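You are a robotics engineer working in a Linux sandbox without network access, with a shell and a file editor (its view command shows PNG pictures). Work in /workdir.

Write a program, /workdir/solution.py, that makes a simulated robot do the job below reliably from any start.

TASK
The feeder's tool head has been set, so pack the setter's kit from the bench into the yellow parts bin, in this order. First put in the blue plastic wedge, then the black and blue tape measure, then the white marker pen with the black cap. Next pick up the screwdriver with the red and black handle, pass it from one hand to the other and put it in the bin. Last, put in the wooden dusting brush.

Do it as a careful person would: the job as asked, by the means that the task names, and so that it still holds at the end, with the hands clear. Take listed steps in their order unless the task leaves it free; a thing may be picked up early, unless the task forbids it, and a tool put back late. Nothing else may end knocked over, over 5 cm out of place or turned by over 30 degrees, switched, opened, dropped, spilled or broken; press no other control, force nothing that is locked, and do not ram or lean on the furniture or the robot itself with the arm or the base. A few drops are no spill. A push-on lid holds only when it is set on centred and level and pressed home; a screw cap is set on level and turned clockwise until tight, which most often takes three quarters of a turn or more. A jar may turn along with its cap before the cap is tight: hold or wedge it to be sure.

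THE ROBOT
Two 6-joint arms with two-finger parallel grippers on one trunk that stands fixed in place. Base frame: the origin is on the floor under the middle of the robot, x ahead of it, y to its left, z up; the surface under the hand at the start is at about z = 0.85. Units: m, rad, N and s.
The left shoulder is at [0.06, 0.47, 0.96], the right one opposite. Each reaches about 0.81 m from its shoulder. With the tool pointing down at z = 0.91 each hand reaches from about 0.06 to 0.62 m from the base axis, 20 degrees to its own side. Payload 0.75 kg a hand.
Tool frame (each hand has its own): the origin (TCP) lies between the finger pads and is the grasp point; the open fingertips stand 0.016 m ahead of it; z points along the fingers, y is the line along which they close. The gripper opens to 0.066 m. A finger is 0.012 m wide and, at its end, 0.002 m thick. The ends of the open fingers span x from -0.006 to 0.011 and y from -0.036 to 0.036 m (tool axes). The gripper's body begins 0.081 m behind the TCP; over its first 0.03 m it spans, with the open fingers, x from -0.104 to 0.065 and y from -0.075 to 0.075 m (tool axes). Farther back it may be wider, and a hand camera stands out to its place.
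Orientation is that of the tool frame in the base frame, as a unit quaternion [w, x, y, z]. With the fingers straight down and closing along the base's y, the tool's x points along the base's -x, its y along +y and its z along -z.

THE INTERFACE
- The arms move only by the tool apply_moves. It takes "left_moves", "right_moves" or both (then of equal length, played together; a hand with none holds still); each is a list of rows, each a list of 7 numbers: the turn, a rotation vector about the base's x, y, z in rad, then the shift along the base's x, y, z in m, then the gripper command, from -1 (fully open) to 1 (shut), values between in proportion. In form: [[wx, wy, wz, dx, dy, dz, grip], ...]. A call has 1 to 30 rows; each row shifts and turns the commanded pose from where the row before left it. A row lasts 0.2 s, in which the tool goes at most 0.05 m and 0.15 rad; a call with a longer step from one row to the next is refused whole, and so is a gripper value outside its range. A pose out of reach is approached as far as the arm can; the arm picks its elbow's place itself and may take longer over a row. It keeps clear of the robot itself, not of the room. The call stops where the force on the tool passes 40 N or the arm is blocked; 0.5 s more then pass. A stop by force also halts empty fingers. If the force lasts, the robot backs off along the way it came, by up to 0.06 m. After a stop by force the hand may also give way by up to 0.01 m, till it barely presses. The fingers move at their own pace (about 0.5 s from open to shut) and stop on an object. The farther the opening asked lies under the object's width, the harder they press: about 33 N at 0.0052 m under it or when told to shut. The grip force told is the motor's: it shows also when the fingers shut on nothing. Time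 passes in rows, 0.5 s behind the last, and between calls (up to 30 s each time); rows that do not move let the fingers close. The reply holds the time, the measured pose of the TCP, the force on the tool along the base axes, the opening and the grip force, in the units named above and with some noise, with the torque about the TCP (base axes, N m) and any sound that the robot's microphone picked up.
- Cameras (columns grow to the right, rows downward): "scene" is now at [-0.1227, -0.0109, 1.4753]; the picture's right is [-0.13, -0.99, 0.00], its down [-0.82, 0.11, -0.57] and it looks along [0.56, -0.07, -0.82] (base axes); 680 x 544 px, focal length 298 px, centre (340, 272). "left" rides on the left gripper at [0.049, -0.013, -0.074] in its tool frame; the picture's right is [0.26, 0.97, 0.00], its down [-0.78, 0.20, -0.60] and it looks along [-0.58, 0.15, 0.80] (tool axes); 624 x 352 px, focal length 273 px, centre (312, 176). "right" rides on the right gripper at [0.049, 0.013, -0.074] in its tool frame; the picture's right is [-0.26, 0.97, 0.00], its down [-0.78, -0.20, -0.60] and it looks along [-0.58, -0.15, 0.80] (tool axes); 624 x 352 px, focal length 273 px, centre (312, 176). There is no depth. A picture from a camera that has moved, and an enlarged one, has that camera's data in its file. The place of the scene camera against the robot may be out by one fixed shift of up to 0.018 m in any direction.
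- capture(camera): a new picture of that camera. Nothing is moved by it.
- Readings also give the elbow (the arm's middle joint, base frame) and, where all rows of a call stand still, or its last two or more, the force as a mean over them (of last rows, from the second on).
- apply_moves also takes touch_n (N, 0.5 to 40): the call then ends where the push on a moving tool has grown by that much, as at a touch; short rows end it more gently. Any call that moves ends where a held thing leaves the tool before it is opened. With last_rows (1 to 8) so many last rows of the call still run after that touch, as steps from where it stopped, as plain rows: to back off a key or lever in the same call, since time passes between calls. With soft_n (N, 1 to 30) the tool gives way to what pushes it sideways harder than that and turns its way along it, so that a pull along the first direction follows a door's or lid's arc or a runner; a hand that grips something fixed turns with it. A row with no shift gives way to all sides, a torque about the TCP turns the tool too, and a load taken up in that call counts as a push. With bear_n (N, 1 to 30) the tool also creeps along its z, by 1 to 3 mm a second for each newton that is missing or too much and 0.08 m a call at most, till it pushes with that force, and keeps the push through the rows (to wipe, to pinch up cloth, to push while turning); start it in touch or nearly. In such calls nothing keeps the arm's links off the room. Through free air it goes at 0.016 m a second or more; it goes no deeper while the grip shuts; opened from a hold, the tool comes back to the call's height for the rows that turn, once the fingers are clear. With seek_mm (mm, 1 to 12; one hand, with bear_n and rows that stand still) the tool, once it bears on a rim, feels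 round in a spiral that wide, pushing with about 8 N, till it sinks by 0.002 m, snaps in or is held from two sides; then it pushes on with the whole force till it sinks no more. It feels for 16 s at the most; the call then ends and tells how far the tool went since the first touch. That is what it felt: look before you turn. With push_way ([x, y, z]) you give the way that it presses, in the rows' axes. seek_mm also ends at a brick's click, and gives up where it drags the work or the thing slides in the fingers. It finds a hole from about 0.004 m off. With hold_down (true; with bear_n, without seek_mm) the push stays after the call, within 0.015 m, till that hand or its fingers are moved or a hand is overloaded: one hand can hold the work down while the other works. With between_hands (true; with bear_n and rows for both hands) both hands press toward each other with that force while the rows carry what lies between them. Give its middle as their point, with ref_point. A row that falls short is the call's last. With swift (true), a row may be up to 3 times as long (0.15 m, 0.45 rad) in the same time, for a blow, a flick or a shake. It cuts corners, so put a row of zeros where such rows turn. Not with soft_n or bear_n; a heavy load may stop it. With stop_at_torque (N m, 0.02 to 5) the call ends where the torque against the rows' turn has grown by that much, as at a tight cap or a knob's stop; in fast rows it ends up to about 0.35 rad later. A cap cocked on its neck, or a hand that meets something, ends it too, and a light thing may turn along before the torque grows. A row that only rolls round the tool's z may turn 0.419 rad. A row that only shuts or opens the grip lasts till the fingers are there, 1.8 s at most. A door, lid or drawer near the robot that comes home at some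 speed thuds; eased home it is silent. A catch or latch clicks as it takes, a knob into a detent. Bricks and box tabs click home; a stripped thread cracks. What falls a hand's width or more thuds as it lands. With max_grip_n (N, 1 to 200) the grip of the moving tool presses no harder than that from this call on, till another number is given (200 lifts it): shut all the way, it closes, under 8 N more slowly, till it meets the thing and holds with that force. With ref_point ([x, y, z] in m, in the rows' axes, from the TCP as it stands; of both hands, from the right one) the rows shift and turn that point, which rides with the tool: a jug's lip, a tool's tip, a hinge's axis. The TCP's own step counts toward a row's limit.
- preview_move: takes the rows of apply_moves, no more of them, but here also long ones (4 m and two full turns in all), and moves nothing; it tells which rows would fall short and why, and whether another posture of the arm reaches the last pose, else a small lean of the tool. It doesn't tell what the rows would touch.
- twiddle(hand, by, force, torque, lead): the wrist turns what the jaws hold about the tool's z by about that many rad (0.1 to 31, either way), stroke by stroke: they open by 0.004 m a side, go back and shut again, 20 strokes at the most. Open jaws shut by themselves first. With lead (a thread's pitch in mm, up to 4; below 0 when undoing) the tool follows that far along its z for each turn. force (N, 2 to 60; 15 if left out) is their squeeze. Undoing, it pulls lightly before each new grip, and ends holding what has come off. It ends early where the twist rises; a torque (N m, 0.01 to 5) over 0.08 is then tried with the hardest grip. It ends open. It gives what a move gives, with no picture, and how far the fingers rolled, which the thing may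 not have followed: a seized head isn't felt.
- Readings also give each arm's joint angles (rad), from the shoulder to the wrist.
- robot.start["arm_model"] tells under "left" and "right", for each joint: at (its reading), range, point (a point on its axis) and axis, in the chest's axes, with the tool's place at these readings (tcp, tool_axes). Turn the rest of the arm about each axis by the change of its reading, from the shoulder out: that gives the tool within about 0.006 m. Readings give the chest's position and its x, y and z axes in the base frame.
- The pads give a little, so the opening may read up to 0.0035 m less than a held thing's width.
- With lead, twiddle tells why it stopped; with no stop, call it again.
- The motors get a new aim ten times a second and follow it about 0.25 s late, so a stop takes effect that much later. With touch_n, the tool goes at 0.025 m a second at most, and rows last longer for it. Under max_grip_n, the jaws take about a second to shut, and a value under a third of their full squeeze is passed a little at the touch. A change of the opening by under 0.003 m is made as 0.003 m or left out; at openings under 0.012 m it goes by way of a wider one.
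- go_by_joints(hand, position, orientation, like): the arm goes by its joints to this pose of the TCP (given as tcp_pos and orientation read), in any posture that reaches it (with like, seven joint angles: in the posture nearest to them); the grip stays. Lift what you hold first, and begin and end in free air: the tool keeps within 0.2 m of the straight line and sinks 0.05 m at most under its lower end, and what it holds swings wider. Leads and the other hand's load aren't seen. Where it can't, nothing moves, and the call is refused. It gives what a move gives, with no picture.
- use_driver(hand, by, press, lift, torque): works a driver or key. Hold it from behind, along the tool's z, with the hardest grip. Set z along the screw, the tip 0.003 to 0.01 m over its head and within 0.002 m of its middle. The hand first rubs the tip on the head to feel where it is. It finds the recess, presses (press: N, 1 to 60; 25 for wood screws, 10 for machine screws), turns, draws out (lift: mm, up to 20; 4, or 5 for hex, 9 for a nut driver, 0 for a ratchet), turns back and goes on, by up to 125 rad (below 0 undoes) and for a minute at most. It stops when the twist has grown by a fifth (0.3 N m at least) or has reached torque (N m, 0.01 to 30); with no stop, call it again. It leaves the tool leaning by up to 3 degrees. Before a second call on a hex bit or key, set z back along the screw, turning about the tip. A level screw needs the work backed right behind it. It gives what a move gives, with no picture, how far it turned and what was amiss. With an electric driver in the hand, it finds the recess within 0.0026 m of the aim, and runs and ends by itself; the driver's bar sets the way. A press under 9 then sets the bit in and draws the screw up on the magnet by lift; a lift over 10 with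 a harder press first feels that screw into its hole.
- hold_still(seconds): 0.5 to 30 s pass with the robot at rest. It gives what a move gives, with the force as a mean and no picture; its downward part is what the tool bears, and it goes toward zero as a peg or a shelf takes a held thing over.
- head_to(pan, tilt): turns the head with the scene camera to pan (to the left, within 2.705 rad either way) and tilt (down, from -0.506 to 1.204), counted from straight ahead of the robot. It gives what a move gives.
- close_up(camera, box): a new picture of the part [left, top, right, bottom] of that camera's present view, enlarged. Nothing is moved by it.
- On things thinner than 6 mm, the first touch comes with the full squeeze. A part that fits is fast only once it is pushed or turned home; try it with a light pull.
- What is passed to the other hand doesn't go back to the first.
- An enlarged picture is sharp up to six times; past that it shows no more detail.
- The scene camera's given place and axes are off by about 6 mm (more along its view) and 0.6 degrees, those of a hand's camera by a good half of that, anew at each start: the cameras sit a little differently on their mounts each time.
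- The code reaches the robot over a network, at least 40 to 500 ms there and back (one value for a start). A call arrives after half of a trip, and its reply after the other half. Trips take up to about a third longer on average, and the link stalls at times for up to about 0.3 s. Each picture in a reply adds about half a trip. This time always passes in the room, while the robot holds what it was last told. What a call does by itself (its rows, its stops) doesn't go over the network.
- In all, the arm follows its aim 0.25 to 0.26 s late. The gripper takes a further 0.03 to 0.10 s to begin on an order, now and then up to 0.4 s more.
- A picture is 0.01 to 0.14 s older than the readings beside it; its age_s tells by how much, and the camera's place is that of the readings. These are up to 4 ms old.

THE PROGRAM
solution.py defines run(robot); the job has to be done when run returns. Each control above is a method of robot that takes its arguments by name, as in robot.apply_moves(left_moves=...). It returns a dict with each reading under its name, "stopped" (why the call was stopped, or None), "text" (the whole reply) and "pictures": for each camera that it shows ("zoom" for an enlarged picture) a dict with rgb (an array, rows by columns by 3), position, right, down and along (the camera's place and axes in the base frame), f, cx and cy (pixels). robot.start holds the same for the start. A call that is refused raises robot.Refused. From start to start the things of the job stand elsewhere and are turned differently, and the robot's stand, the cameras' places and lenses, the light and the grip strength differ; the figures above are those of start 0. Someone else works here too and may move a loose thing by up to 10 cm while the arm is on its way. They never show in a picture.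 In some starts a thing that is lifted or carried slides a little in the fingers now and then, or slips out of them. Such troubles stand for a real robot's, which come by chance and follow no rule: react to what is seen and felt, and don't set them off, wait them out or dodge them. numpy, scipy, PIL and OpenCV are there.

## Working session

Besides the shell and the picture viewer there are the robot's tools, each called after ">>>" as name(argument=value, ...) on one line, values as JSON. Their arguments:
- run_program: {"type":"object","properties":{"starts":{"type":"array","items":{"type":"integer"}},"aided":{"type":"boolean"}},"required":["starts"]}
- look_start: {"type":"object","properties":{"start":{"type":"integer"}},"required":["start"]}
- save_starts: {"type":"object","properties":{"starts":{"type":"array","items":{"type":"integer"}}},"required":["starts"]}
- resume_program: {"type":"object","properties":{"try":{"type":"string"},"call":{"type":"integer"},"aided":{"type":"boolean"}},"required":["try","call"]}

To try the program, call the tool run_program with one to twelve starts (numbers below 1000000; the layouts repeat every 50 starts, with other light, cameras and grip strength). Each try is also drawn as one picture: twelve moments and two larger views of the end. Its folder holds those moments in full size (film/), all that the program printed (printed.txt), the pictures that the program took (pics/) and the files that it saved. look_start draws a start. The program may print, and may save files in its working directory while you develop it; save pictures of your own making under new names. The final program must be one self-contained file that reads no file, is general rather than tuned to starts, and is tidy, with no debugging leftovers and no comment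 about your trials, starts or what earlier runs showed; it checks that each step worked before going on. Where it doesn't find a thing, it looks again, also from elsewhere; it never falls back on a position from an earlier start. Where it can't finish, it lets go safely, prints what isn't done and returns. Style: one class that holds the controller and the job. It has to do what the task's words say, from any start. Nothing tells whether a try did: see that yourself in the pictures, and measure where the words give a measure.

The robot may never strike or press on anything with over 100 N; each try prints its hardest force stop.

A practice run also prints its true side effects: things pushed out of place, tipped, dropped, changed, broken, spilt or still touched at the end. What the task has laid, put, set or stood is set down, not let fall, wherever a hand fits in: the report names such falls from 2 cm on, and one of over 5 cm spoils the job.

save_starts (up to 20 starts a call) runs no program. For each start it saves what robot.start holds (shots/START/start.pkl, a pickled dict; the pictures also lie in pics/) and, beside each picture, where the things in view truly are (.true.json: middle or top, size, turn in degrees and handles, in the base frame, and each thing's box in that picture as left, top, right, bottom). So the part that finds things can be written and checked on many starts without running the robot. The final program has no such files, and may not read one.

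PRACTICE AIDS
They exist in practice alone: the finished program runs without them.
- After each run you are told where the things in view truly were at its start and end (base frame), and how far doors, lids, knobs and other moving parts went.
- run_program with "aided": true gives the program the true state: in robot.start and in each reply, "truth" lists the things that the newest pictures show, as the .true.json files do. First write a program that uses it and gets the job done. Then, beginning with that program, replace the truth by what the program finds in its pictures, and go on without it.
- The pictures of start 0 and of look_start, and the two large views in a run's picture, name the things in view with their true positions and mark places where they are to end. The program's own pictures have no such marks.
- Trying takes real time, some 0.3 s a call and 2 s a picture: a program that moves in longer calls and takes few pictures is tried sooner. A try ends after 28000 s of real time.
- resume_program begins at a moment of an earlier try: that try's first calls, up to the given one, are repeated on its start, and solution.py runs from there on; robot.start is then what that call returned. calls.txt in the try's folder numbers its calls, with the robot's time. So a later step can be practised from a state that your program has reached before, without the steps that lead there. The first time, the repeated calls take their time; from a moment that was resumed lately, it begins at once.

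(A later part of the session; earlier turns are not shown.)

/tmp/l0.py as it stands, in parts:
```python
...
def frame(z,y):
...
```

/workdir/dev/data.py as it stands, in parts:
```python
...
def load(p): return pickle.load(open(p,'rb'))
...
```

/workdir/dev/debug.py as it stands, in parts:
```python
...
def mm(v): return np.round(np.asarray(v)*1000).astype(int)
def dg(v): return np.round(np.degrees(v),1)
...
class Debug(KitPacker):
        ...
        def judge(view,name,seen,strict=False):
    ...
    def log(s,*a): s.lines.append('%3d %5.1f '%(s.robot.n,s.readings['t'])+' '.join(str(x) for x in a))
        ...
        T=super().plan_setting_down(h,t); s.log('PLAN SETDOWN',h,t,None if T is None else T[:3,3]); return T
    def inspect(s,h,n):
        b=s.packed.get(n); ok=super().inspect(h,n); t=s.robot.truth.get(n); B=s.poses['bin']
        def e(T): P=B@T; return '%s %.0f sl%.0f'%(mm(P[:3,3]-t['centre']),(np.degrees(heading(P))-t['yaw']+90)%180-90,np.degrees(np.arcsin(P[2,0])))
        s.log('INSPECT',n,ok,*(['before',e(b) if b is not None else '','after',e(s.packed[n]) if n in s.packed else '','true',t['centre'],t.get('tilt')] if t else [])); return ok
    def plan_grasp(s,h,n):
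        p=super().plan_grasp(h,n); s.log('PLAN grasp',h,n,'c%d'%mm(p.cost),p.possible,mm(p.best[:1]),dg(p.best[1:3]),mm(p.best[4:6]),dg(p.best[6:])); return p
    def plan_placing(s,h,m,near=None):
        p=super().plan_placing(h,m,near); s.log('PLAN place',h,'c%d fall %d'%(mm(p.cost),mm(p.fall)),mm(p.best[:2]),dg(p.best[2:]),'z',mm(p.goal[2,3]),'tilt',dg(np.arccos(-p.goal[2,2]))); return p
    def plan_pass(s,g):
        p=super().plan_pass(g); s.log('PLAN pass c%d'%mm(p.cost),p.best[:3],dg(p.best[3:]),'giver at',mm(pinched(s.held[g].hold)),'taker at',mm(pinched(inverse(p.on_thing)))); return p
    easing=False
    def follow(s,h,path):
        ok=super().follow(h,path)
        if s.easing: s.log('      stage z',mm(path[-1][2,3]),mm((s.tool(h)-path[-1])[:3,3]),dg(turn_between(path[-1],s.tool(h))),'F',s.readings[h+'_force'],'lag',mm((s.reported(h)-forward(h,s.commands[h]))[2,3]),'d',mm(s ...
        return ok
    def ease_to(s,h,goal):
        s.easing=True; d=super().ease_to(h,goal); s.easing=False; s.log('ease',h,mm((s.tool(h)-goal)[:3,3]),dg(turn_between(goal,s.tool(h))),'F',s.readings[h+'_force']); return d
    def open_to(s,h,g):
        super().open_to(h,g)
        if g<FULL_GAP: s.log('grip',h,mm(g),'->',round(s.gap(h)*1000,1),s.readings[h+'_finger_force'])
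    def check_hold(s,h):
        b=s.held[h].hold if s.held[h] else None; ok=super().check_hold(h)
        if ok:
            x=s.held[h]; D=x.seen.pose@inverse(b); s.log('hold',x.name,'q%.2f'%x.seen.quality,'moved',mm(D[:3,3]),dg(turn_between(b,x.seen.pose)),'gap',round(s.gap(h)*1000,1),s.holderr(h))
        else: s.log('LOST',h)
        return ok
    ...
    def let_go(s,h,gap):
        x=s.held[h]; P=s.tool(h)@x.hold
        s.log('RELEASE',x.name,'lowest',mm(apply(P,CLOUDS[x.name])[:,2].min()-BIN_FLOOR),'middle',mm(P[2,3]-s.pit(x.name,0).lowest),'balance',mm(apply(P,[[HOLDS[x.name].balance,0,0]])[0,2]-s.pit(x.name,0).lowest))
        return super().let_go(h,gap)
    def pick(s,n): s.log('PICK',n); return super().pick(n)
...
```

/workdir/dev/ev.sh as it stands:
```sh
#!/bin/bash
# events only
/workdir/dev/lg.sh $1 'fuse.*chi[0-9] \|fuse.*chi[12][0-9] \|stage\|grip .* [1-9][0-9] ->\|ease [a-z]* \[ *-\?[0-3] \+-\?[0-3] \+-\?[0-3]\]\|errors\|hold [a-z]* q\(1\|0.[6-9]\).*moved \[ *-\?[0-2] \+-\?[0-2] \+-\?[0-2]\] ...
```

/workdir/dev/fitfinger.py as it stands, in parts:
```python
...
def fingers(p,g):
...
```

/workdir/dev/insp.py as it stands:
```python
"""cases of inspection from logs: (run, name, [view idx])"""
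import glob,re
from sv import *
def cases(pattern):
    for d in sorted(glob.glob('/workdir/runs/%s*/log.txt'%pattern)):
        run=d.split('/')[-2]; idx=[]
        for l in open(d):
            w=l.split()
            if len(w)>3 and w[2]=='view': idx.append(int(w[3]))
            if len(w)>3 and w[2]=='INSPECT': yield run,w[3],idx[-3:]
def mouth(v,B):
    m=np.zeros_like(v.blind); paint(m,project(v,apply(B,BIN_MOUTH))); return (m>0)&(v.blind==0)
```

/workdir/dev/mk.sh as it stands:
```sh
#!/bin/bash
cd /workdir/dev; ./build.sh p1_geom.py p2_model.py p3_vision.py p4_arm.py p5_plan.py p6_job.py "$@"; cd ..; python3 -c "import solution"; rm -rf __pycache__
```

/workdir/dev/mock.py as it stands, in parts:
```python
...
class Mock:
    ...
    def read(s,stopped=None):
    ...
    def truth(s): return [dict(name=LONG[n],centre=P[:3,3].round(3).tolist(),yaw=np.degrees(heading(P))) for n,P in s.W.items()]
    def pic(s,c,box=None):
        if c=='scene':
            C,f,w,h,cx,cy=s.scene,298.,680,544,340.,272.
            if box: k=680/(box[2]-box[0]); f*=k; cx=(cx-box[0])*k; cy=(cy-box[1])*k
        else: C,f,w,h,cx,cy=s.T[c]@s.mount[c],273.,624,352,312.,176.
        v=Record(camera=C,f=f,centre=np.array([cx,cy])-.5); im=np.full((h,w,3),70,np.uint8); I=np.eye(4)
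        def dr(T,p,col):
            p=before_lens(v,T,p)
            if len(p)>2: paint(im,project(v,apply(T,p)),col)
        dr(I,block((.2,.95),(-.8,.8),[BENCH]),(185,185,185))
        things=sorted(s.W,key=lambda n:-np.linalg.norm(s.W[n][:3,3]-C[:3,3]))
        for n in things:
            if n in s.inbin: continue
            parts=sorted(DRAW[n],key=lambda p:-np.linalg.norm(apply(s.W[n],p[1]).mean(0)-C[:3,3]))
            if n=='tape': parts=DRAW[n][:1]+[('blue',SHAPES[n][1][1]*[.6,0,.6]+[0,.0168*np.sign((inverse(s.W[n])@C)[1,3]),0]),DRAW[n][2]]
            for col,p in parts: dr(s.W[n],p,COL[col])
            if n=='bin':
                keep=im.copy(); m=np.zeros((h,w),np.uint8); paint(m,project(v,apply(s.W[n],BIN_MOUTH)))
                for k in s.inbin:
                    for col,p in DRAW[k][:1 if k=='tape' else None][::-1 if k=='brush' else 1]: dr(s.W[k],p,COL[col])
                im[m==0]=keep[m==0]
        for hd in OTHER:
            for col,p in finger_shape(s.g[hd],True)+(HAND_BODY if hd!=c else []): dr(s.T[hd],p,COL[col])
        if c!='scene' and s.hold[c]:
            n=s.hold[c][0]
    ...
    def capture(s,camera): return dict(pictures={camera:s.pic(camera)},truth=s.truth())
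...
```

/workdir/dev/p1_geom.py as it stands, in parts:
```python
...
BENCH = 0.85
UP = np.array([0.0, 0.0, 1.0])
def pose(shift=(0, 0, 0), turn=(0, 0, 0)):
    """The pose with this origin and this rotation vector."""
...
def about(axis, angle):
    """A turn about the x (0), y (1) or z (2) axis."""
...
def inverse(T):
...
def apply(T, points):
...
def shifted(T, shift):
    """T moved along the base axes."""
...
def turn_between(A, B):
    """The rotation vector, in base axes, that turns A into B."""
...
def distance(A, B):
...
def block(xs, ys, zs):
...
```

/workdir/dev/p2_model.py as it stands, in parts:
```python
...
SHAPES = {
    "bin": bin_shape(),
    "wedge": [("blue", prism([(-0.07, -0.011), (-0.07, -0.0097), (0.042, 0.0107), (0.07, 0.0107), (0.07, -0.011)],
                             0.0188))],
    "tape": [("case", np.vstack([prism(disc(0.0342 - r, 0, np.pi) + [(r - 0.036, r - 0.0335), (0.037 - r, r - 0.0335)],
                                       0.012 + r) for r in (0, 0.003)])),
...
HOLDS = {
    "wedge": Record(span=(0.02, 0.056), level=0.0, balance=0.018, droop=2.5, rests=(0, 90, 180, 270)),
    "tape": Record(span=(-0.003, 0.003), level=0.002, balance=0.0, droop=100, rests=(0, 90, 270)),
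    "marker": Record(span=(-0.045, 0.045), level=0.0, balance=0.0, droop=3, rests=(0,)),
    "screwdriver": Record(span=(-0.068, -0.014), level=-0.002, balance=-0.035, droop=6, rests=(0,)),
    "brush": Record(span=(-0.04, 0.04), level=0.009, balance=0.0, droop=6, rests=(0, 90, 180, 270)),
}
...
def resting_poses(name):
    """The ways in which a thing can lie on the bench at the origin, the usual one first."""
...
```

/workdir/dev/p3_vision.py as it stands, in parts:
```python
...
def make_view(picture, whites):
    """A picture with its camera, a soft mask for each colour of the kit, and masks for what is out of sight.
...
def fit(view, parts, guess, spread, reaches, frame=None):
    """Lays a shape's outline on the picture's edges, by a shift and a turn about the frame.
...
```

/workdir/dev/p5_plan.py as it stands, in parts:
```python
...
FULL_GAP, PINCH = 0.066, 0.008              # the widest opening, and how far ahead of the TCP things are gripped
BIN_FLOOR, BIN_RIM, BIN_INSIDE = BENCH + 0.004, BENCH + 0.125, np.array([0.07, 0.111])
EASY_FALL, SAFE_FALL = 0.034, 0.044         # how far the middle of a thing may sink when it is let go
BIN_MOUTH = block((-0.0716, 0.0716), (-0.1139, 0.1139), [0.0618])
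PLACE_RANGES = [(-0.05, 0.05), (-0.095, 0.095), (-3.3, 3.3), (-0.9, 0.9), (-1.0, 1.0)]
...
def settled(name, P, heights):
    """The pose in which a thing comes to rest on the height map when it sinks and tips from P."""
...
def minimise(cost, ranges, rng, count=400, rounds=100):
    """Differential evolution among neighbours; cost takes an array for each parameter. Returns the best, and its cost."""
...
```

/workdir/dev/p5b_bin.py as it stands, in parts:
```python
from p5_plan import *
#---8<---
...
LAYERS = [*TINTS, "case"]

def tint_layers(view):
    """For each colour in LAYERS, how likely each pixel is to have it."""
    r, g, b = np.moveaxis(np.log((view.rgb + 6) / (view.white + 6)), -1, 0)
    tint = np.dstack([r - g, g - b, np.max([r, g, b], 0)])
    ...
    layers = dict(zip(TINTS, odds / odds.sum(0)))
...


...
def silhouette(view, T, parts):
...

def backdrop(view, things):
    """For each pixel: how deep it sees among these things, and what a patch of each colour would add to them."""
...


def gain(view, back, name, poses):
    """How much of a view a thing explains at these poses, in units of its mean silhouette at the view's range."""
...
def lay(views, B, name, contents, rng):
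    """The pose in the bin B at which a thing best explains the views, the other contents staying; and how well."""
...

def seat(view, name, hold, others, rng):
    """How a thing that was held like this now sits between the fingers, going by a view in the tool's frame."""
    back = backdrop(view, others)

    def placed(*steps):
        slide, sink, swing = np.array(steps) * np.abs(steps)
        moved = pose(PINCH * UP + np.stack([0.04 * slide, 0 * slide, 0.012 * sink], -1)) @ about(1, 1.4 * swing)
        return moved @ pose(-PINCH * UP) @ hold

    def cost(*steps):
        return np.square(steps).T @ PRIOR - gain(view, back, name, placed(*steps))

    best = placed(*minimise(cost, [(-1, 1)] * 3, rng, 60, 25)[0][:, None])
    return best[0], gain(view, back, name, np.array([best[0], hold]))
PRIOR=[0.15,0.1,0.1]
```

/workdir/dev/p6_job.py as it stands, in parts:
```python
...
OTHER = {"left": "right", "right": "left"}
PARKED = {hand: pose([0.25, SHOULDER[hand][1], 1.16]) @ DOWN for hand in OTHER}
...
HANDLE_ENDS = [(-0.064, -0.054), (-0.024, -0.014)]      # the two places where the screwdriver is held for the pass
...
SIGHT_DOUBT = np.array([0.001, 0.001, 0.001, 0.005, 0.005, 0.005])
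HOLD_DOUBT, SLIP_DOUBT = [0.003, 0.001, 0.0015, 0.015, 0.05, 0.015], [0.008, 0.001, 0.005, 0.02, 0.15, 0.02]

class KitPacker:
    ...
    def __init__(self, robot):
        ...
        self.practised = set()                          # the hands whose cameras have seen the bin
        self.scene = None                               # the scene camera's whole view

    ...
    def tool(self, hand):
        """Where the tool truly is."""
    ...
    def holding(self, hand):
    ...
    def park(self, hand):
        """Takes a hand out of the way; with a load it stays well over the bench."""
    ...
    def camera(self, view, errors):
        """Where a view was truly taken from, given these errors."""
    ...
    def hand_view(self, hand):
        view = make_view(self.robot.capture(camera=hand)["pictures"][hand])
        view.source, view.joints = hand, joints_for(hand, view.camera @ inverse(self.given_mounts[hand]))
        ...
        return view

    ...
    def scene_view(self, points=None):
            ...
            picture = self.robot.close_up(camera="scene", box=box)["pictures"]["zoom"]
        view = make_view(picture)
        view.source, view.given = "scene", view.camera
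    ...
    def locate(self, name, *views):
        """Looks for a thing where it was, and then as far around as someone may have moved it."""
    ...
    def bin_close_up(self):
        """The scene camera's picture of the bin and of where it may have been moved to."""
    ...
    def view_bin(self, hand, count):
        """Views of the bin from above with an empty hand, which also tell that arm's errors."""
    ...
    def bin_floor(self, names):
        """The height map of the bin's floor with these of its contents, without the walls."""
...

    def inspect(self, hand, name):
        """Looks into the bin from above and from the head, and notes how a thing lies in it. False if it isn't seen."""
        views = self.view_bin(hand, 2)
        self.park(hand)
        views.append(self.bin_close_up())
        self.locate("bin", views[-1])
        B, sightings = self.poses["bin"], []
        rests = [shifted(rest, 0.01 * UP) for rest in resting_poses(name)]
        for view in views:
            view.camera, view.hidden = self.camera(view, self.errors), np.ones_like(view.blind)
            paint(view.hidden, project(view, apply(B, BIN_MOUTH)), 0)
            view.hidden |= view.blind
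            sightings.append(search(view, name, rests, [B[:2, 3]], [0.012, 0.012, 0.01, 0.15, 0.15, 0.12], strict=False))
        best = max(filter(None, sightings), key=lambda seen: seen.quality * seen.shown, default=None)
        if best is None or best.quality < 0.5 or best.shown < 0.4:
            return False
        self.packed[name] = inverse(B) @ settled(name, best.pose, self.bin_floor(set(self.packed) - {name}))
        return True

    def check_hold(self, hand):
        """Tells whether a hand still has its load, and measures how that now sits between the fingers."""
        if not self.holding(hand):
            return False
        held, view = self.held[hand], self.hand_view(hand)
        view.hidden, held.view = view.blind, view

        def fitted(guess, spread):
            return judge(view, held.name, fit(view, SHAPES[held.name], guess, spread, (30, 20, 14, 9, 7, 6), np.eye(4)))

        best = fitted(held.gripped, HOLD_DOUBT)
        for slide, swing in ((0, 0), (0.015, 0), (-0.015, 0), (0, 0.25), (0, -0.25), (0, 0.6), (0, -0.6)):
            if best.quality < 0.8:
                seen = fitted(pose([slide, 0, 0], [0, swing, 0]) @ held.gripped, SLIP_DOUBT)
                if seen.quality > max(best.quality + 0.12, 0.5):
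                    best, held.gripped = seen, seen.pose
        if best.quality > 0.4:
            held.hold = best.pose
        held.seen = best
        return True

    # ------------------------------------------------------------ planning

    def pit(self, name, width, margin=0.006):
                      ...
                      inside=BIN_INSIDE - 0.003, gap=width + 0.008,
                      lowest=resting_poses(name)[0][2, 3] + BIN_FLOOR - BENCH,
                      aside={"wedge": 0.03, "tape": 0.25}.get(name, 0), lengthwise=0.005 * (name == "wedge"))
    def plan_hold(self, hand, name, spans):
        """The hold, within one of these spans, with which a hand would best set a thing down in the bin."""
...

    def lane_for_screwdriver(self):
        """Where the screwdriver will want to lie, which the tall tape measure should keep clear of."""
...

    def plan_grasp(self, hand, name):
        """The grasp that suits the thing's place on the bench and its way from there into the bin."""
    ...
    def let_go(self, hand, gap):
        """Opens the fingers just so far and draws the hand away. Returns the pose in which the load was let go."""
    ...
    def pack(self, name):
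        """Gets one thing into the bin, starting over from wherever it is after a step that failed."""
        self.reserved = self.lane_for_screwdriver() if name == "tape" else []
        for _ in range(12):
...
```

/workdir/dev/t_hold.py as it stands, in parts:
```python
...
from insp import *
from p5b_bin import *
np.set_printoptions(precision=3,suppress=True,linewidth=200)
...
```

View /workdir/tmp/a.png

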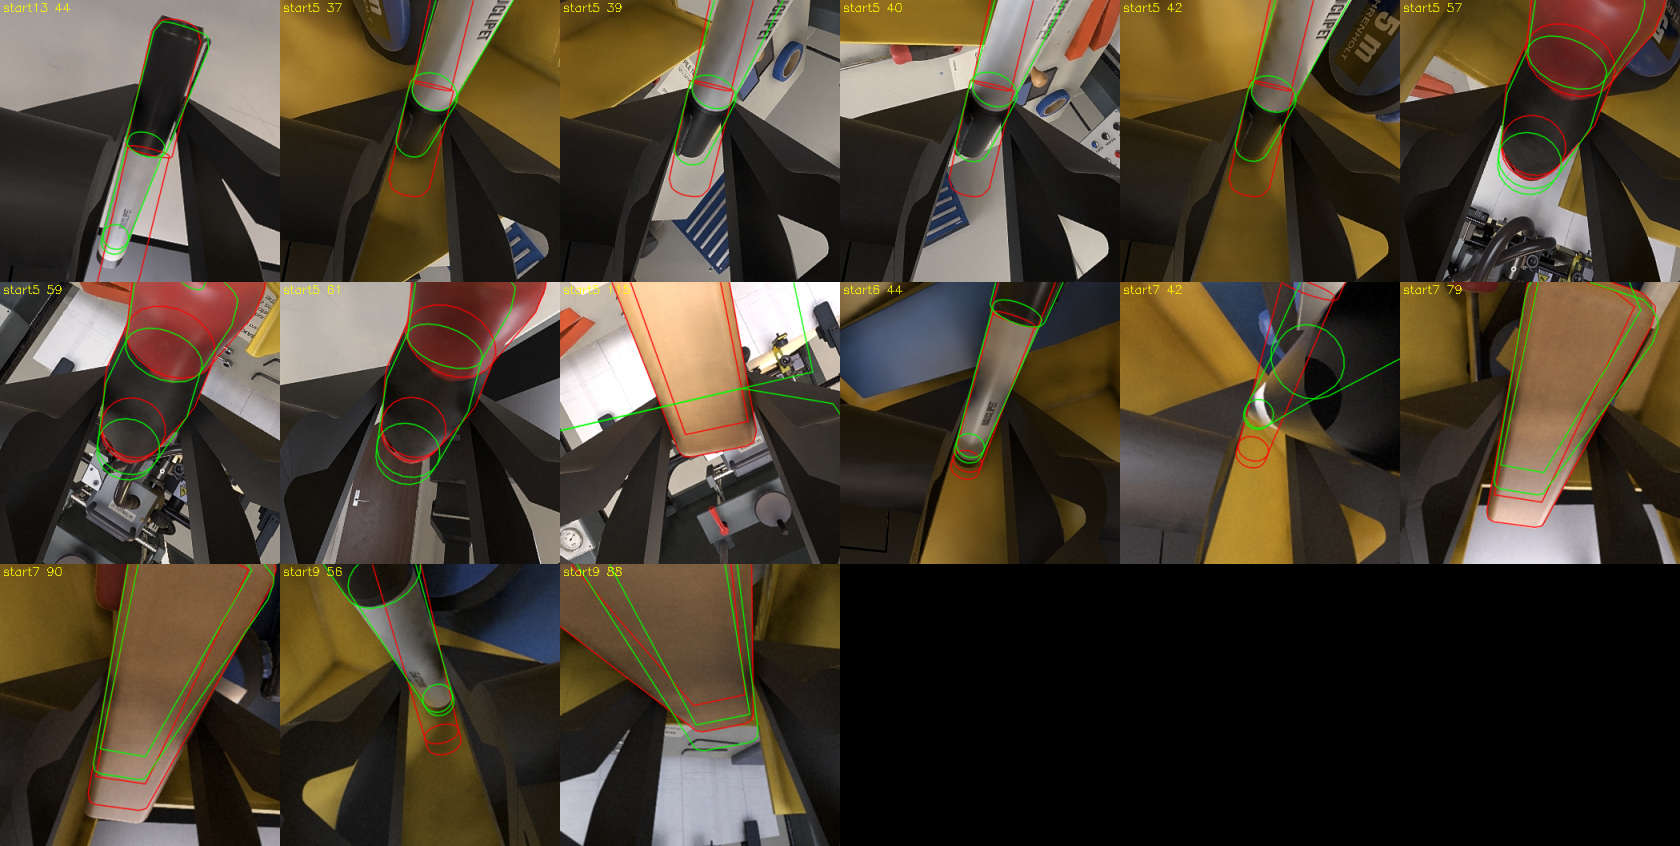

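```bash
cd /workdir/dev; python3 - <<'EOF'
s=open('p5b_bin.py').read()
s=s.replace('''def tint_layers(view):
    """For each colour in LAYERS, how likely each pixel is to have it."""
''','''def tint_layers(view):
    """For each colour in LAYERS, how likely each pixel is to have it."""
''')
a=s.index('def backdrop(')
s=s[:a]+'''def prepare(view, B, distance_to_thing):
    """Readies a view for matching by area: inside the bin B the ground is yellow, elsewhere it is mostly pale."""
    view.layers, view.range = tint_layers(view), distance_to_thing
    view.on_bin = cv2.erode(silhouette(view, B, SHAPES["bin"]), np.ones((9, 9), np.uint8)) > 0
    yellow, white = (view.layers[LAYERS.index(colour)] for colour in ("yellow", "white"))
    view.ground = np.where(view.on_bin, np.maximum(yellow, 0.2), np.maximum(yellow + white, 0.5))


'''+s[a:]
a=s.index('def seat(')
s=s[:a]+'''def seat(view, name, hold, others, rng):
    """How a thing that was held like this now sits in the fingers, and how much more of the view that explains.

    The view and the other things are given in the tool's frame.
    """
    back = backdrop(view, others)

    def placed(*steps):
        slide, sink, swing = np.array(steps) * np.abs(steps)
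        moved = pose(PINCH * UP + np.stack([0.04 * slide, 0 * slide, 0.012 * sink], -1)) @ about(1, 1.4 * swing)
        return moved @ pose(-PINCH * UP) @ hold

    def cost(*steps):
        return np.square(steps).T @ [0.15, 0.1, 0.1] - gain(view, back, name, placed(*steps))

    best = placed(*minimise(cost, [(-1, 1)] * 3, rng, 60, 25)[0][:, None])[0]
    return best, np.subtract(*gain(view, back, name, np.array([best, hold])))
'''
open('p5b_bin.py','w').write(s)

s=open('p6_job.py').read()
s=s.replace("from p5_plan import *","from p5b_bin import *")
a=s.index('    def inspect('); b=s.index('    # ------------------------------------------------------------ planning')
s=s[:a]+'''    def inspect(self, hand, name):
        """Looks into the bin from above and from the head, and notes how things lie. False if this one isn't seen."""
        views = self.view_bin(hand, 2)
        self.park(hand)
        views.append(self.bin_close_up())
        self.locate("bin", views[-1])
        B = self.poses["bin"]
        for view in views:
            view.camera = self.camera(view, self.errors)
            prepare(view, B, distance(view.camera, shifted(B, -0.05 * UP)))
            view.hidden = view.blind | ~view.on_bin | (silhouette(view, B, BIN_MOUTH) == 0)
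        contents, evidence = {name: resting_poses(name)[0], **self.packed}, {}
        for each in [*contents, name]:
            contents[each], evidence[each] = lay(views, B, each, contents, self.rng)
        self.packed.update({each: contents[each] for each in contents if evidence[each] > (0.8 if each == name else 0.3)})
        return evidence[name] > 0.8

    def check_hold(self, hand):
        """Tells whether a hand still has its load, and measures how that now sits between the fingers."""
        if not self.holding(hand):
            return False
        held, view = self.held[hand], self.hand_view(hand)
        view.hidden, held.view = view.blind, view

        def outlined(guess):
            seen = fit(view, SHAPES[held.name], guess, HOLD_DOUBT, (30, 20, 14, 9, 7, 6), np.eye(4))
            return seen.pose, judge(view, held.name, seen).quality * (held.name != "marker")

        hold, quality = outlined(held.gripped)
        if quality < 0.75:
            B = inverse(self.tool(hand)) @ self.poses["bin"]
            prepare(view, B, 0.08)
            contents = [(name, B @ T) for name, T in self.packed.items()]
            slid, better = seat(view, held.name, held.hold, contents, self.rng)
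            refined, new_quality = outlined(slid)
            if new_quality > max(quality + 0.12, 0.5):
                hold = held.gripped = refined
            elif quality < 0.5:
                hold = slid if better > 0.08 or held.name == "marker" else held.hold
        held.hold, held.quality = hold, quality
        return True

'''+s[b:]
s=s.replace("HOLD_DOUBT, SLIP_DOUBT = [0.003, 0.001, 0.0015, 0.015, 0.05, 0.015], [0.008, 0.001, 0.005, 0.02, 0.15, 0.02]","HOLD_DOUBT = np.array([0.003, 0.001, 0.0015, 0.015, 0.05, 0.015])")
s=s.replace('view = make_view(self.robot.capture(camera=hand)["pictures"][hand])','view = make_view(self.robot.capture(camera=hand)["pictures"][hand], self.whites[hand])')
s=s.replace('view = make_view(picture)','view = make_view(picture, self.whites["scene"])')
s=s.replace('''        self.scene = None    ''','''        self.whites = {"left": [], "right": [], "scene": []}
        self.scene = None    ''')
s=s.replace("lowest=resting_poses(name)[0][2, 3] + BIN_FLOOR - BENCH,","lowest=min(rest[2, 3] for rest in resting_poses(name)) + BIN_FLOOR - BENCH,")
a=s.index('    def lane_for_screwdriver('); b=s.index('    def plan_grasp(')
s=s[:a]+'''    def reserve_room(self, name):
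        """Keeps room in the bin: the tall tape measure stays off the screwdriver's lane, the wedge off the tape's spot."""
        self.reserved = []
        if name in ("wedge", "tape"):
            taker = "right" if self.poses.get("screwdriver", PARKED["right"])[1, 3] > 0 else "left"
            self.reserve("screwdriver", self.plan_hold(taker, "screwdriver", HANDLE_ENDS))
        if name == "wedge":
            plans = [self.plan_hold(hand, "tape", [HOLDS["tape"].span]) for hand in OTHER]
            self.reserve("tape", min(plans, key=lambda plan: plan.cost + 0.005 * (plan.hand == taker)))

    def reserve(self, name, plan):
        self.reserved = [(name, inverse(self.poses["bin"]) @ settled(name, plan.let_go, self.bin_floor([])))]

'''+s[b:]
s=s.replace('''self.reserved = self.lane_for_screwdriver() if name == "tape" else []''','self.reserve_room(name)')
open('p6_job.py','w').write(s)
s=open('p5_plan.py').read()
s=s.replace("BIN_MOUTH = block((-0.0716, 0.0716), (-0.1139, 0.1139), [0.0618])",'BIN_MOUTH = [("yellow", block((-0.0716, 0.0716), (-0.1139, 0.1139), [0.0618]))]')
open('p5_plan.py','w').write(s)
s=open('mock.py').read().replace("apply(s.W[n],BIN_MOUTH)","apply(s.W[n],BIN_MOUTH[0][1])"); open('mock.py','w').write(s)
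s=open('insp.py').read().replace("apply(B,BIN_MOUTH)","apply(B,BIN_MOUTH[0][1])"); open('insp.py','w').write(s)
s=open('debug.py').read()
s=s.replace("D=x.seen.pose@inverse(b); s.log('hold',x.name,'q%.2f'%x.seen.quality,'moved',mm(D[:3,3]),dg(turn_between(b,x.seen.pose))","D=x.hold@inverse(b); s.views[-1]['after']=x.hold; s.log('hold',x.name,'q%.2f'%x.quality,'moved',mm(D[:3,3]),dg(turn_between(b,x.hold))")
a=s.index("    def inspect("); b=s.index("    def plan_grasp(")
s=s[:a]+'''    def inspect(s,h,n):
        ok=super().inspect(h,n); B=s.poses['bin']; s.views[-1]['after']=dict(s.packed); T=s.robot.truth
        s.log('INSPECT',n,ok,*['%s%s'%(k[:3],mm((B@P)[:3,3]-T[k]['centre']) if k in T else mm(P[:3,3])) for k,P in s.packed.items()],'| fell',mm(s.let-(T[n]['centre'][2] if n in T else (B@s.packed.get(n,B))[2,3])),'tilt',T.get(n,{}).get('tilt')); return ok
'''+s[b:]
s=s.replace("        return super().let_go(h,gap)","        t=s.robot.truth.get(x.name); s.let=t['centre'][2] if t and x.name in s.robot.fresh else P[2,3]\n        return super().let_go(h,gap)")
s=s.replace("    easing=False\n","    easing=False; let=0\n")
open('debug.py','w').write(s)
EOF
sed -i 's/p5_plan.py p6_job.py/p5_plan.py p5b_bin.py p6_job.py/' mk.sh; ./mk.sh debug.py; grep -n 'resting_poses(name)\[0\], \*\*' p6_job.py; (python3 mock.py 5 & python3 mock.py 13 & wait); ./ev.sh m5 | head -60
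```

```text
407:        contents, evidence = {name: resting_poses(name)[0], **self.packed}, {}
packed 5 pick 5 lost 0 setdown 0 stop: 0 cpu 58
['5'] | wed:putl bin fall21 | tap:putr bin fall13 | mar:putl bin fall6 | scr:putl bin fall-7 | bru:putl bin fall-1
packed 5 pick 8 lost 0 setdown 3 stop: 0 cpu 85
['13'] | wed:putl bench fall1 | wed:putr bin fall15 | tap:putr bin fall1 | mar:putl bench fall1 | mar:putr bin fall7 | scr:putl bin fall14 | bru:putl bench fall1 | bru:putr bin fall0
6 SURVEY wedge brush screwdriver marker tape
8 PICK wedge
8 PLAN grasp left wedge c37 True [31] [27.9 0.2] [4 26] [89. -18.1 0.9]
34 PLAN place left c33 fall 29 [3 26] [89.3 -17.5 1.1] z 906 tilt 10.4
38 PLAN place left c33 fall 29 [7 27] [91.1 -17.3 1.5] z 905 tilt 10.6
54 RELEASE wedge lowest 0 middle 29 balance 34
66 INSPECT wedge True wed[-2 0 1] | fell 22 tilt None
66 PICK tape
66 PLAN grasp right tape c67 True [-1] [-10.7 -0.1] [4 -33] [-2.9 -21.8 -12. ]
94 PLAN place right c67 fall 34 [4 -33] [-2.7 -21.8 -11.8] z 912 tilt 34.6
98 PLAN place right c67 fall 34 [4 -33] [-2.9 -21.9 -11.9] z 912 tilt 34.7
114 RELEASE tape lowest 6 middle 34 balance 34
125 INSPECT tape True wed[-1 0 1] tap[-1 0 0] | fell 14 tilt None
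125 PICK marker
125 PLAN grasp left marker c30 True [-33] [21.2 0. ] [-7 36] [44.3 2.8 1.9]
142 hold marker q0.00 moved [-1 0 0] [0. 1. -0.] gap 16.1 ERR [0 1 -1] yaw -0 slope 1/None
142 PLAN place left c24 fall 24 [-8 33] [44.4 3.7 1.1] z 899 tilt 25.9
144 hold marker q0.00 moved [1 0 0] [-0. -1.6 0. ] gap 16.1 ERR [1 0 0] yaw -0 slope -20/None
145 PLAN place left c24 fall 20 [-3 30] [37.1 2.5 0.5] z 896 tilt 23.2
160 hold marker q0.00 moved [0 0 0] [-0. -0.1 0. ] gap 16.1 ERR [1 0 0] yaw -0 slope -3/None
161 RELEASE marker lowest 18 middle 20 balance 20
172 INSPECT marker True wed[-1 1 1] tap[-2 0 0] mar[-1 1 -4] | fell 7 tilt None
172 PICK screwdriver
172 PLAN grasp right screwdriver c35 True [-15] [0. -0.] [] []
172 PLAN grasp left screwdriver c521 False [-13] [43.3 25.8] [] []
191 PLAN pass c7 [0.361 -0.161 0.92 ] [-127.8 -0. -53.7 88.3] giver at -15 taker at -67
206 offer q0.82 [-1 3 0] [0.3 -0.1 0. ]
210 PLAN place left c23 fall 19 [-32 2] [-102.8 19.1 -8.8] z 917 tilt 9.8
213 PLAN place left c23 fall 19 [-31 2] [-105.6 19.2 -8.7] z 917 tilt 9.7
229 RELEASE screwdriver lowest 0 middle 19 balance 31
240 INSPECT screwdriver True wed[-2 1 1] tap[-2 0 1] mar[-1 1 -7] scr[-1 0 -2] | fell -7 tilt None
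240 PICK brush
240 PLAN grasp left brush c91 True [-13] [10.5 0. ] [4 21] [41.8 15.6 0.2]
257 PLAN place left c89 fall 52 [10 33] [49. 14.7 -7.6] z 945 tilt 26.3
260 PLAN place left c89 fall 52 [10 35] [48.6 14.8 -7.1] z 945 tilt 26.3
274 RELEASE brush lowest 31 middle 52 balance 52
285 INSPECT brush True wed[-2 1 1] tap[-1 -1 -2] mar[-1 1 -7] scr[-2 0 -2] bru[-1 1 0] | fell -1 tilt None
```

```bash
cd /workdir/dev; python3 - <<'EOF'
s=open('p6_job.py').read()
s=s.replace("{name: resting_poses(name)[0], **self.packed}","{name: np.eye(4), **self.packed}")
open('p6_job.py','w').write(s)
s=open('p2_model.py').read()
s=s.replace("span=(0.02, 0.056), level=0.0,","span=(0.02, 0.056), level=0.002,").replace("span=(-0.003, 0.003), level=0.002,","span=(-0.003, 0.003), level=0.013,").replace("level=-0.002, balance=-0.035","level=0.0, balance=-0.035").replace("level=0.009, balance=0.0","level=0.012, balance=0.0")
open('p2_model.py','w').write(s)
EOF
./mk.sh debug.py; grep -c LOST ../runs/01[3-7]*/log.txt | grep -v ':0'; python3 - <<'EOF'
import json,glob
for f in glob.glob('/workdir/shots/3/**/*scene*.true.json',recursive=True)[:1]:
    d=json.load(open(f)); d=d['things'] if isinstance(d,dict) else d
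    for t in d:
        if t['name'] in('tape measure','dusting brush'): print(t)
EOF
(python3 mock.py 5 & python3 mock.py 7 & wait); grep -h 'PLAN grasp.*tape' ../runs/m[57]/log.txt
```

```text
../runs/016_start2/log.txt:1
{'name': 'tape measure', 'centre': [0.349, -0.178, 0.883], 'size': [0.072, 0.032, 0.067], 'yaw': 138.0, 'tilt': 1, 'foot_top_z': [0.85, 0.917], 'box': [348, 282, 369, 312]}
{'name': 'dusting brush', 'centre': [0.633, 0.207, 0.873], 'size': [0.13, 0.036, 0.046], 'yaw': 79.0, 'tilt': 0, 'foot_top_z': [0.85, 0.896], 'box': [209, 241, 251, 257]}
packed 5 pick 5 lost 0 setdown 0 stop: 0 cpu 53
['7'] | wed:putl bin fall17 | tap:putr bin fall4 | mar:putl bin fall2 | scr:putl bin fall0 | bru:putl bin fall-8
packed 5 pick 6 lost 0 setdown 0 stop: 0 cpu 56
['5'] | wed:putl bin fall22 | tap:putr bin fall15 | mar:putl bin fall21 | scr:putl bin fall1 | bru:putl bin fall-1
 66  57.8 PLAN grasp right tape c56 True [-2] [24.3  0.1] [  6 -55] [-186.3   12.5   10.9]
 81  85.4 PLAN grasp right tape c55 True [0] [16.6  0.1] [ 12 -63] [174.8  21.7  11. ]
 65  65.8 PLAN grasp right tape c53 True [0] [-12.3  -0.1] [21 32] [-180.9    0.4  -33.6]
```

>>> run_program(starts=[5,7,8,10,11,12,14,15], aided=true)

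```text
start 5: the program ran to its end; ended at 572 s after 383 calls; force stops 8, the hardest at 40 N; side effects: pile wedge was let fall 3 cm into its place; picture: runs/018_start5/film.png
truly, at the start (base frame, m): pile wedge middle [0.559, 0.401, 0.861], turned 109.0 degrees; parts bin middle [0.525, 0.027, 0.912], turned 68.0 degrees; tape measure middle [0.303, -0.287, 0.883], turned -43.0 degrees; marker pen middle [0.446, 0.284, 0.859], turned -124.0 degrees; cross screwdriver middle [0.457, -0.138, 0.865], turned 179.0 degrees; dusting brush middle [0.592, 0.223, 0.873], turned 133.0 degrees; pile ticket middle [0.58, -0.4, 0.85], its own corners [[0.545, -0.335, 0.85], [0.539, -0.461, 0.85], [0.615, -0.465, 0.85], [0.621, -0.339, 0.851]], 100% lying open; ticket pad middle [0.6, -0.57, 0.855], turned -86.0 degrees
truly, at the end (base frame, m): pile wedge middle [0.506, 0.046, 0.865], turned 155.0 degrees; parts bin middle [0.527, 0.024, 0.912], turned 66.0 degrees; tape measure middle [0.607, 0.015, 0.887], turned 47.0 degrees; marker pen middle [0.563, 0.011, 0.867], turned -95.0 degrees; cross screwdriver middle [0.505, 0.034, 0.873], turned -170.0 degrees; dusting brush middle [0.488, -0.011, 0.885], turned 156.0 degrees
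packed 5 pick 6 lost 0 setdown 1 stop: 8 cpu 69

start 7: the program ran to its end; ended at 559 s after 380 calls; force stops 0; side effects: none; picture: runs/018_start7/film.png
truly, at the start (base frame, m): pile wedge middle [0.429, 0.382, 0.861], turned -155.0 degrees; parts bin middle [0.472, 0.067, 0.912], turned -94.0 degrees; tape measure middle [0.361, -0.273, 0.883], turned -4.0 degrees; marker pen middle [0.381, 0.276, 0.859], turned 17.0 degrees; cross screwdriver middle [0.483, -0.424, 0.865], turned 69.0 degrees; dusting brush middle [0.586, 0.23, 0.873], turned 88.0 degrees
truly, at the end (base frame, m): pile wedge middle [0.441, 0.076, 0.865], turned 177.0 degrees; parts bin middle [0.473, 0.066, 0.912], turned -94.0 degrees; tape measure middle [0.544, 0.041, 0.887], turned 31.0 degrees; marker pen middle [0.444, 0.027, 0.864], turned -164.0 degrees; cross screwdriver middle [0.483, 0.065, 0.872], turned 27.0 degrees; dusting brush middle [0.442, 0.08, 0.891], turned -162.0 degrees
packed 5 pick 8 lost 0 setdown 1 stop: 0 cpu 77

start 8: the program ran to its end; ended at 526 s after 306 calls; force stops 0; side effects: none; picture: runs/018_start8/film.png
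truly, at the start (base frame, m): pile wedge middle [0.455, 0.242, 0.861], turned -91.0 degrees; parts bin middle [0.412, -0.069, 0.912], turned 9.0 degrees; tape measure middle [0.386, -0.429, 0.883], turned -53.0 degrees; marker pen middle [0.352, 0.302, 0.859], turned -95.0 degrees; cross screwdriver middle [0.495, -0.363, 0.865], turned 97.0 degrees; dusting brush middle [0.576, 0.178, 0.873], turned 109.0 degrees; pile ticket middle [0.58, -0.35, 0.85], its own corners [[0.54, -0.288, 0.85], [0.544, -0.415, 0.85], [0.62, -0.412, 0.851], [0.616, -0.285, 0.85]], 100% lying open
truly, at the end (base frame, m): pile wedge middle [0.403, -0.034, 0.865], turned -37.0 degrees; parts bin middle [0.412, -0.069, 0.912], turned 9.0 degrees; tape measure middle [0.447, -0.149, 0.887], turned 5.0 degrees; marker pen middle [0.35, -0.061, 0.866], turned 99.0 degrees; cross screwdriver middle [0.376, -0.078, 0.873], turned -79.0 degrees; dusting brush middle [0.401, -0.039, 0.892], turned 96.0 degrees
packed 5 pick 6 lost 0 setdown 0 stop: 0 cpu 60

start 10: the program ran to its end; ended at 546 s after 335 calls; force stops 0; side effects: none; picture: runs/018_start10/film.png
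truly, at the start (base frame, m): pile wedge middle [0.529, 0.116, 0.861], turned 173.0 degrees; parts bin middle [0.311, -0.026, 0.912], turned -153.0 degrees; tape measure middle [0.241, -0.385, 0.883], turned 104.0 degrees; marker pen middle [0.336, 0.287, 0.859], turned -156.0 degrees; cross screwdriver middle [0.452, -0.363, 0.865], turned 92.0 degrees; dusting brush middle [0.54, 0.294, 0.873], turned 79.0 degrees
truly, at the end (base frame, m): pile wedge middle [0.284, 0.001, 0.865], turned 118.0 degrees; parts bin middle [0.311, -0.027, 0.912], turned -153.0 degrees; tape measure middle [0.378, -0.099, 0.887], turned -154.0 degrees; marker pen middle [0.343, -0.052, 0.863], turned -108.0 degrees; cross screwdriver middle [0.285, -0.035, 0.876], turned -92.0 degrees; dusting brush middle [0.324, -0.035, 0.888], turned 72.0 degrees; pile ticket middle [0.53, -0.5, 0.85], its own corners [[0.495, -0.435, 0.85], [0.489, -0.562, 0.85], [0.565, -0.566, 0.85], [0.571, -0.439, 0.851]], 100% lying open; pile ticket middle [0.53, -0.35, 0.85], its own corners [[0.49, -0.288, 0.85], [0.494, -0.415, 0.85], [0.57, -0.412, 0.851], [0.566, -0.285, 0.85]], 100% lying open; wiping cloth middle [0.567, 0.498, 0.851], its own corners [[0.461, 0.618, 0.851], [0.464, 0.381, 0.851], [0.665, 0.381, 0.851], [0.662, 0.618, 0.851]], 100% lying open
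packed 5 pick 7 lost 0 setdown 0 stop: 1 cpu 67

start 11: the program ran to its end; ended at 522 s after 317 calls; force stops 0; side effects: none; picture: runs/018_start11/film.png
truly, at the start (base frame, m): pile wedge middle [0.528, 0.279, 0.861], turned 160.0 degrees; parts bin middle [0.428, -0.086, 0.912], turned -7.0 degrees; tape measure middle [0.415, -0.302, 0.883], turned -89.0 degrees; marker pen middle [0.428, 0.16, 0.859], turned -135.0 degrees; cross screwdriver middle [0.583, -0.318, 0.865], turned 100.0 degrees; dusting brush middle [0.676, 0.278, 0.873], turned -59.0 degrees
truly, at the end (base frame, m): pile wedge middle [0.434, -0.039, 0.875], turned -8.0 degrees; parts bin middle [0.428, -0.087, 0.912], turned -8.0 degrees; tape measure middle [0.394, -0.153, 0.887], turned 4.0 degrees; marker pen middle [0.425, -0.101, 0.863], turned 145.0 degrees; cross screwdriver middle [0.417, -0.066, 0.873], turned 115.0 degrees; dusting brush middle [0.411, -0.04, 0.903], turned -101.0 degrees
packed 5 pick 7 lost 0 setdown 2 stop: 0 cpu 71

start 12: the program ran to its end; ended at 798 s after 462 calls; force stops 2, the hardest at 40 N; side effects: none; picture: runs/018_start12/film.png
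truly, at the start (base frame, m): pile wedge middle [0.417, 0.222, 0.861], turned -178.0 degrees; parts bin middle [0.416, 0.077, 0.912], turned 88.0 degrees; tape measure middle [0.4, -0.117, 0.883], turned -177.0 degrees; marker pen middle [0.356, 0.458, 0.859], turned 49.0 degrees; cross screwdriver middle [0.43, -0.239, 0.865], turned -143.0 degrees; dusting brush middle [0.577, 0.399, 0.873], turned 77.0 degrees; pile ticket middle [0.58, -0.4, 0.85], its own corners [[0.545, -0.335, 0.85], [0.539, -0.461, 0.85], [0.615, -0.465, 0.85], [0.621, -0.339, 0.851]], 100% lying open; ticket pad middle [0.6, -0.57, 0.855], turned -86.0 degrees
truly, at the end (base frame, m): pile wedge middle [0.365, 0.041, 0.865], turned 9.0 degrees; parts bin middle [0.406, 0.04, 0.912], turned 98.0 degrees; tape measure middle [0.468, 0.031, 0.881], turned -86.0 degrees; marker pen middle [0.336, 0.04, 0.872], turned 64.0 degrees; cross screwdriver middle [0.408, 0.045, 0.882], turned 28.0 degrees; dusting brush middle [0.367, 0.064, 0.905], turned 13.0 degrees
packed 5 pick 10 lost 1 setdown 2 stop: 4 cpu 104

start 14: the program ran to its end; ended at 605 s after 377 calls; force stops 0; side effects: none; picture: runs/018_start14/film.png
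truly, at the start (base frame, m): pile wedge middle [0.4, 0.379, 0.861], turned 167.0 degrees; parts bin middle [0.465, -0.076, 0.912], turned -27.0 degrees; tape measure middle [0.301, -0.321, 0.883], turned 149.0 degrees; marker pen middle [0.416, 0.175, 0.859], turned -8.0 degrees; cross screwdriver middle [0.418, -0.441, 0.865], turned -114.0 degrees; dusting brush middle [0.525, 0.207, 0.873], turned -91.0 degrees; pile ticket middle [0.53, -0.3, 0.85], its own corners [[0.49, -0.238, 0.85], [0.494, -0.365, 0.85], [0.57, -0.362, 0.851], [0.566, -0.235, 0.85]], 100% lying open
truly, at the end (base frame, m): pile wedge middle [0.466, -0.06, 0.865], turned -64.0 degrees; parts bin middle [0.458, -0.068, 0.912], turned -23.0 degrees; tape measure middle [0.408, -0.122, 0.887], turned -22.0 degrees; marker pen middle [0.476, -0.004, 0.868], turned -171.0 degrees; cross screwdriver middle [0.468, -0.039, 0.879], turned 106.0 degrees; dusting brush middle [0.435, -0.041, 0.897], turned 84.0 degrees; pile ticket middle [0.53, -0.45, 0.85], its own corners [[0.495, -0.385, 0.85], [0.489, -0.512, 0.85], [0.565, -0.516, 0.85], [0.571, -0.389, 0.851]], 100% lying open
packed 5 pick 8 lost 0 setdown 2 stop: 0 cpu 76

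start 15: the program ran to its end; ended at 481 s after 333 calls; force stops 0; side effects: none; picture: runs/018_start15/film.png
truly, at the start (base frame, m): pile wedge middle [0.457, 0.324, 0.861], turned -77.0 degrees; parts bin middle [0.461, 0.035, 0.912], turned 14.0 degrees; tape measure middle [0.274, -0.376, 0.883], turned -68.0 degrees; marker pen middle [0.265, 0.287, 0.859], turned -86.0 degrees; cross screwdriver middle [0.419, -0.265, 0.865], turned 63.0 degrees; dusting brush middle [0.535, 0.301, 0.873], turned -97.0 degrees
truly, at the end (base frame, m): pile wedge middle [0.46, 0.04, 0.865], turned -35.0 degrees; parts bin middle [0.461, 0.035, 0.912], turned 14.0 degrees; tape measure middle [0.455, -0.042, 0.887], turned -165.0 degrees; marker pen middle [0.454, 0.085, 0.862], turned -21.0 degrees; cross screwdriver middle [0.455, 0.027, 0.884], turned -45.0 degrees; dusting brush middle [0.487, 0.072, 0.895], turned 102.0 degrees; pile ticket middle [0.53, -0.45, 0.85], its own corners [[0.495, -0.385, 0.85], [0.489, -0.511, 0.85], [0.565, -0.515, 0.85], [0.571, -0.389, 0.851]], 100% lying open
packed 5 pick 6 lost 0 setdown 0 stop: 1 cpu 62
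```

```bash
cd /workdir/dev; for r in 5 7 8 10 11 12 14 15; do echo "== $r"; grep -h -e INSPECT -e RELEASE ../runs/018_start$r/log.txt | awk '/RELEASE/{m=$8} /INSPECT/{s=""; w=0; for(i=6;i<=NF;i++){ if($i=="|") break; n=split($i,a,/[^0-9]+/); for(k=1;k<=n;k++) if(a[k]+0>w) w=a[k]+0}; printf "%s %s mid%s fell%s e%d; ", substr($4,1,3),substr($5,1,1),m,$(NF-2),w}'; echo; done; grep -h -B6 'stop:' ../runs/018_start5/log.txt | grep -v -e view -e fuse | cut -c1-150 | head -50
```

```text
== 5
wed T mid38 fell31 e5; tap T mid41 fell19 e3; mar T mid9 fell6 e2; scr T mid25 fell16 e5; bru T mid23 fell10 e3; 
== 7
wed T mid26 fell16 e8; tap T mid35 fell19 e7; mar T mid20 fell19 e8; scr T mid15 fell17 e7; bru T mid20 fell1 e8; 
== 8
wed T mid29 fell22 e7; tap T mid26 fell5 e6; mar T mid15 fell13 e6; scr T mid14 fell6 e8; bru T mid33 fell9 e8; 
== 10
wed T mid23 fell17 e1; tap T mid21 fell4 e4; mar T mid4 fell3 e3; scr T mid12 fell3 e6; bru T mid22 fell3 e6; 
== 11
wed T mid44 fell26 e1; tap T mid18 fell2 e3; mar T mid10 fell12 e3; scr T mid25 fell19 e5; bru T mid40 fell8 e29; 
== 12
wed T mid25 fell20 e4; tap T mid26 fell15 e4; mar T mid16 fell1 e6; scr T mid20 fell2 e5; bru T mid34 fell0 e6; 
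== 14
wed T mid23 fell-4 e3; tap T mid19 fell0 e5; mar T mid30 fell28 e6; scr T mid29 fell15 e8; bru T mid31 fell5 e7; 
== 15
wed T mid24 fell17 e4; tap T mid23 fell6 e2; mar T mid6 fell7 e4; scr T mid20 fell4 e7; bru T mid31 fell6 e24; 
146 243.4       stage z 918 [ 1  1 11] [ 0.8 -0.8  0.1] F [18.6, 14.8, 19.2] lag 10 d 589
146 243.4 ease right [ 1  1 11] [ 0.8 -0.8  0.1] F [18.6, 14.8, 19.2]
148 244.5 hold tape q0.84 moved [0 0 0] [-0.1  0.   0. ] gap 31.6 ERR [ 3 -2 -5] yaw -1 slope 20/28
150 244.5    stop: stopped in row 3 (right hand): the force on the tool passed its limit at 40 N (the reading
152 247.0 hold tape q0.84 moved [0 0 0] [-0.  0.  0.] gap 31.6 ERR [ 3 -2 -5] yaw -1 slope 20/28
152 247.0 PLAN place right c63 fall 32 [ 12 -17] [ -3.  -20.   -9.4] z 921 tilt 40.2
153 247.0    stop: stopped in row 4 (right hand): the force on the tool passed its limit at 40 N (the reading
155 250.2    stop: stopped in row 4 (right hand): the force on the tool passed its limit at 40 N (the reading
157 252.4    stop: stopped in row 4 (right hand): the force on the tool passed its limit at 40 N (the reading
158 254.6 TRAVEL right False [  33  -26 -141]
158 254.6 PLAN place right c56 fall 28 [ 10 -46] [ -4.8 -18.7 -10.8] z 918 tilt 39.3
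159 254.6    stop: stopped in row 4 (right hand): the force on the tool passed its limit at 40 N (the reading
161 257.6    stop: stopped in row 4 (right hand): the force on the tool passed its limit at 40 N (the reading
163 259.8    stop: stopped in row 4 (right hand): the force on the tool passed its limit at 40 N (the reading
164 262.0 TRAVEL right False [  -2  -23 -140]
164 262.0 PLAN place right c55 fall 28 [ 11 -47] [ -5.4 -18.2 -10.9] z 917 tilt 38.8
165 262.0    stop: stopped in row 6 (right hand): the force on the tool passed its limit at 40 N (the reading
```

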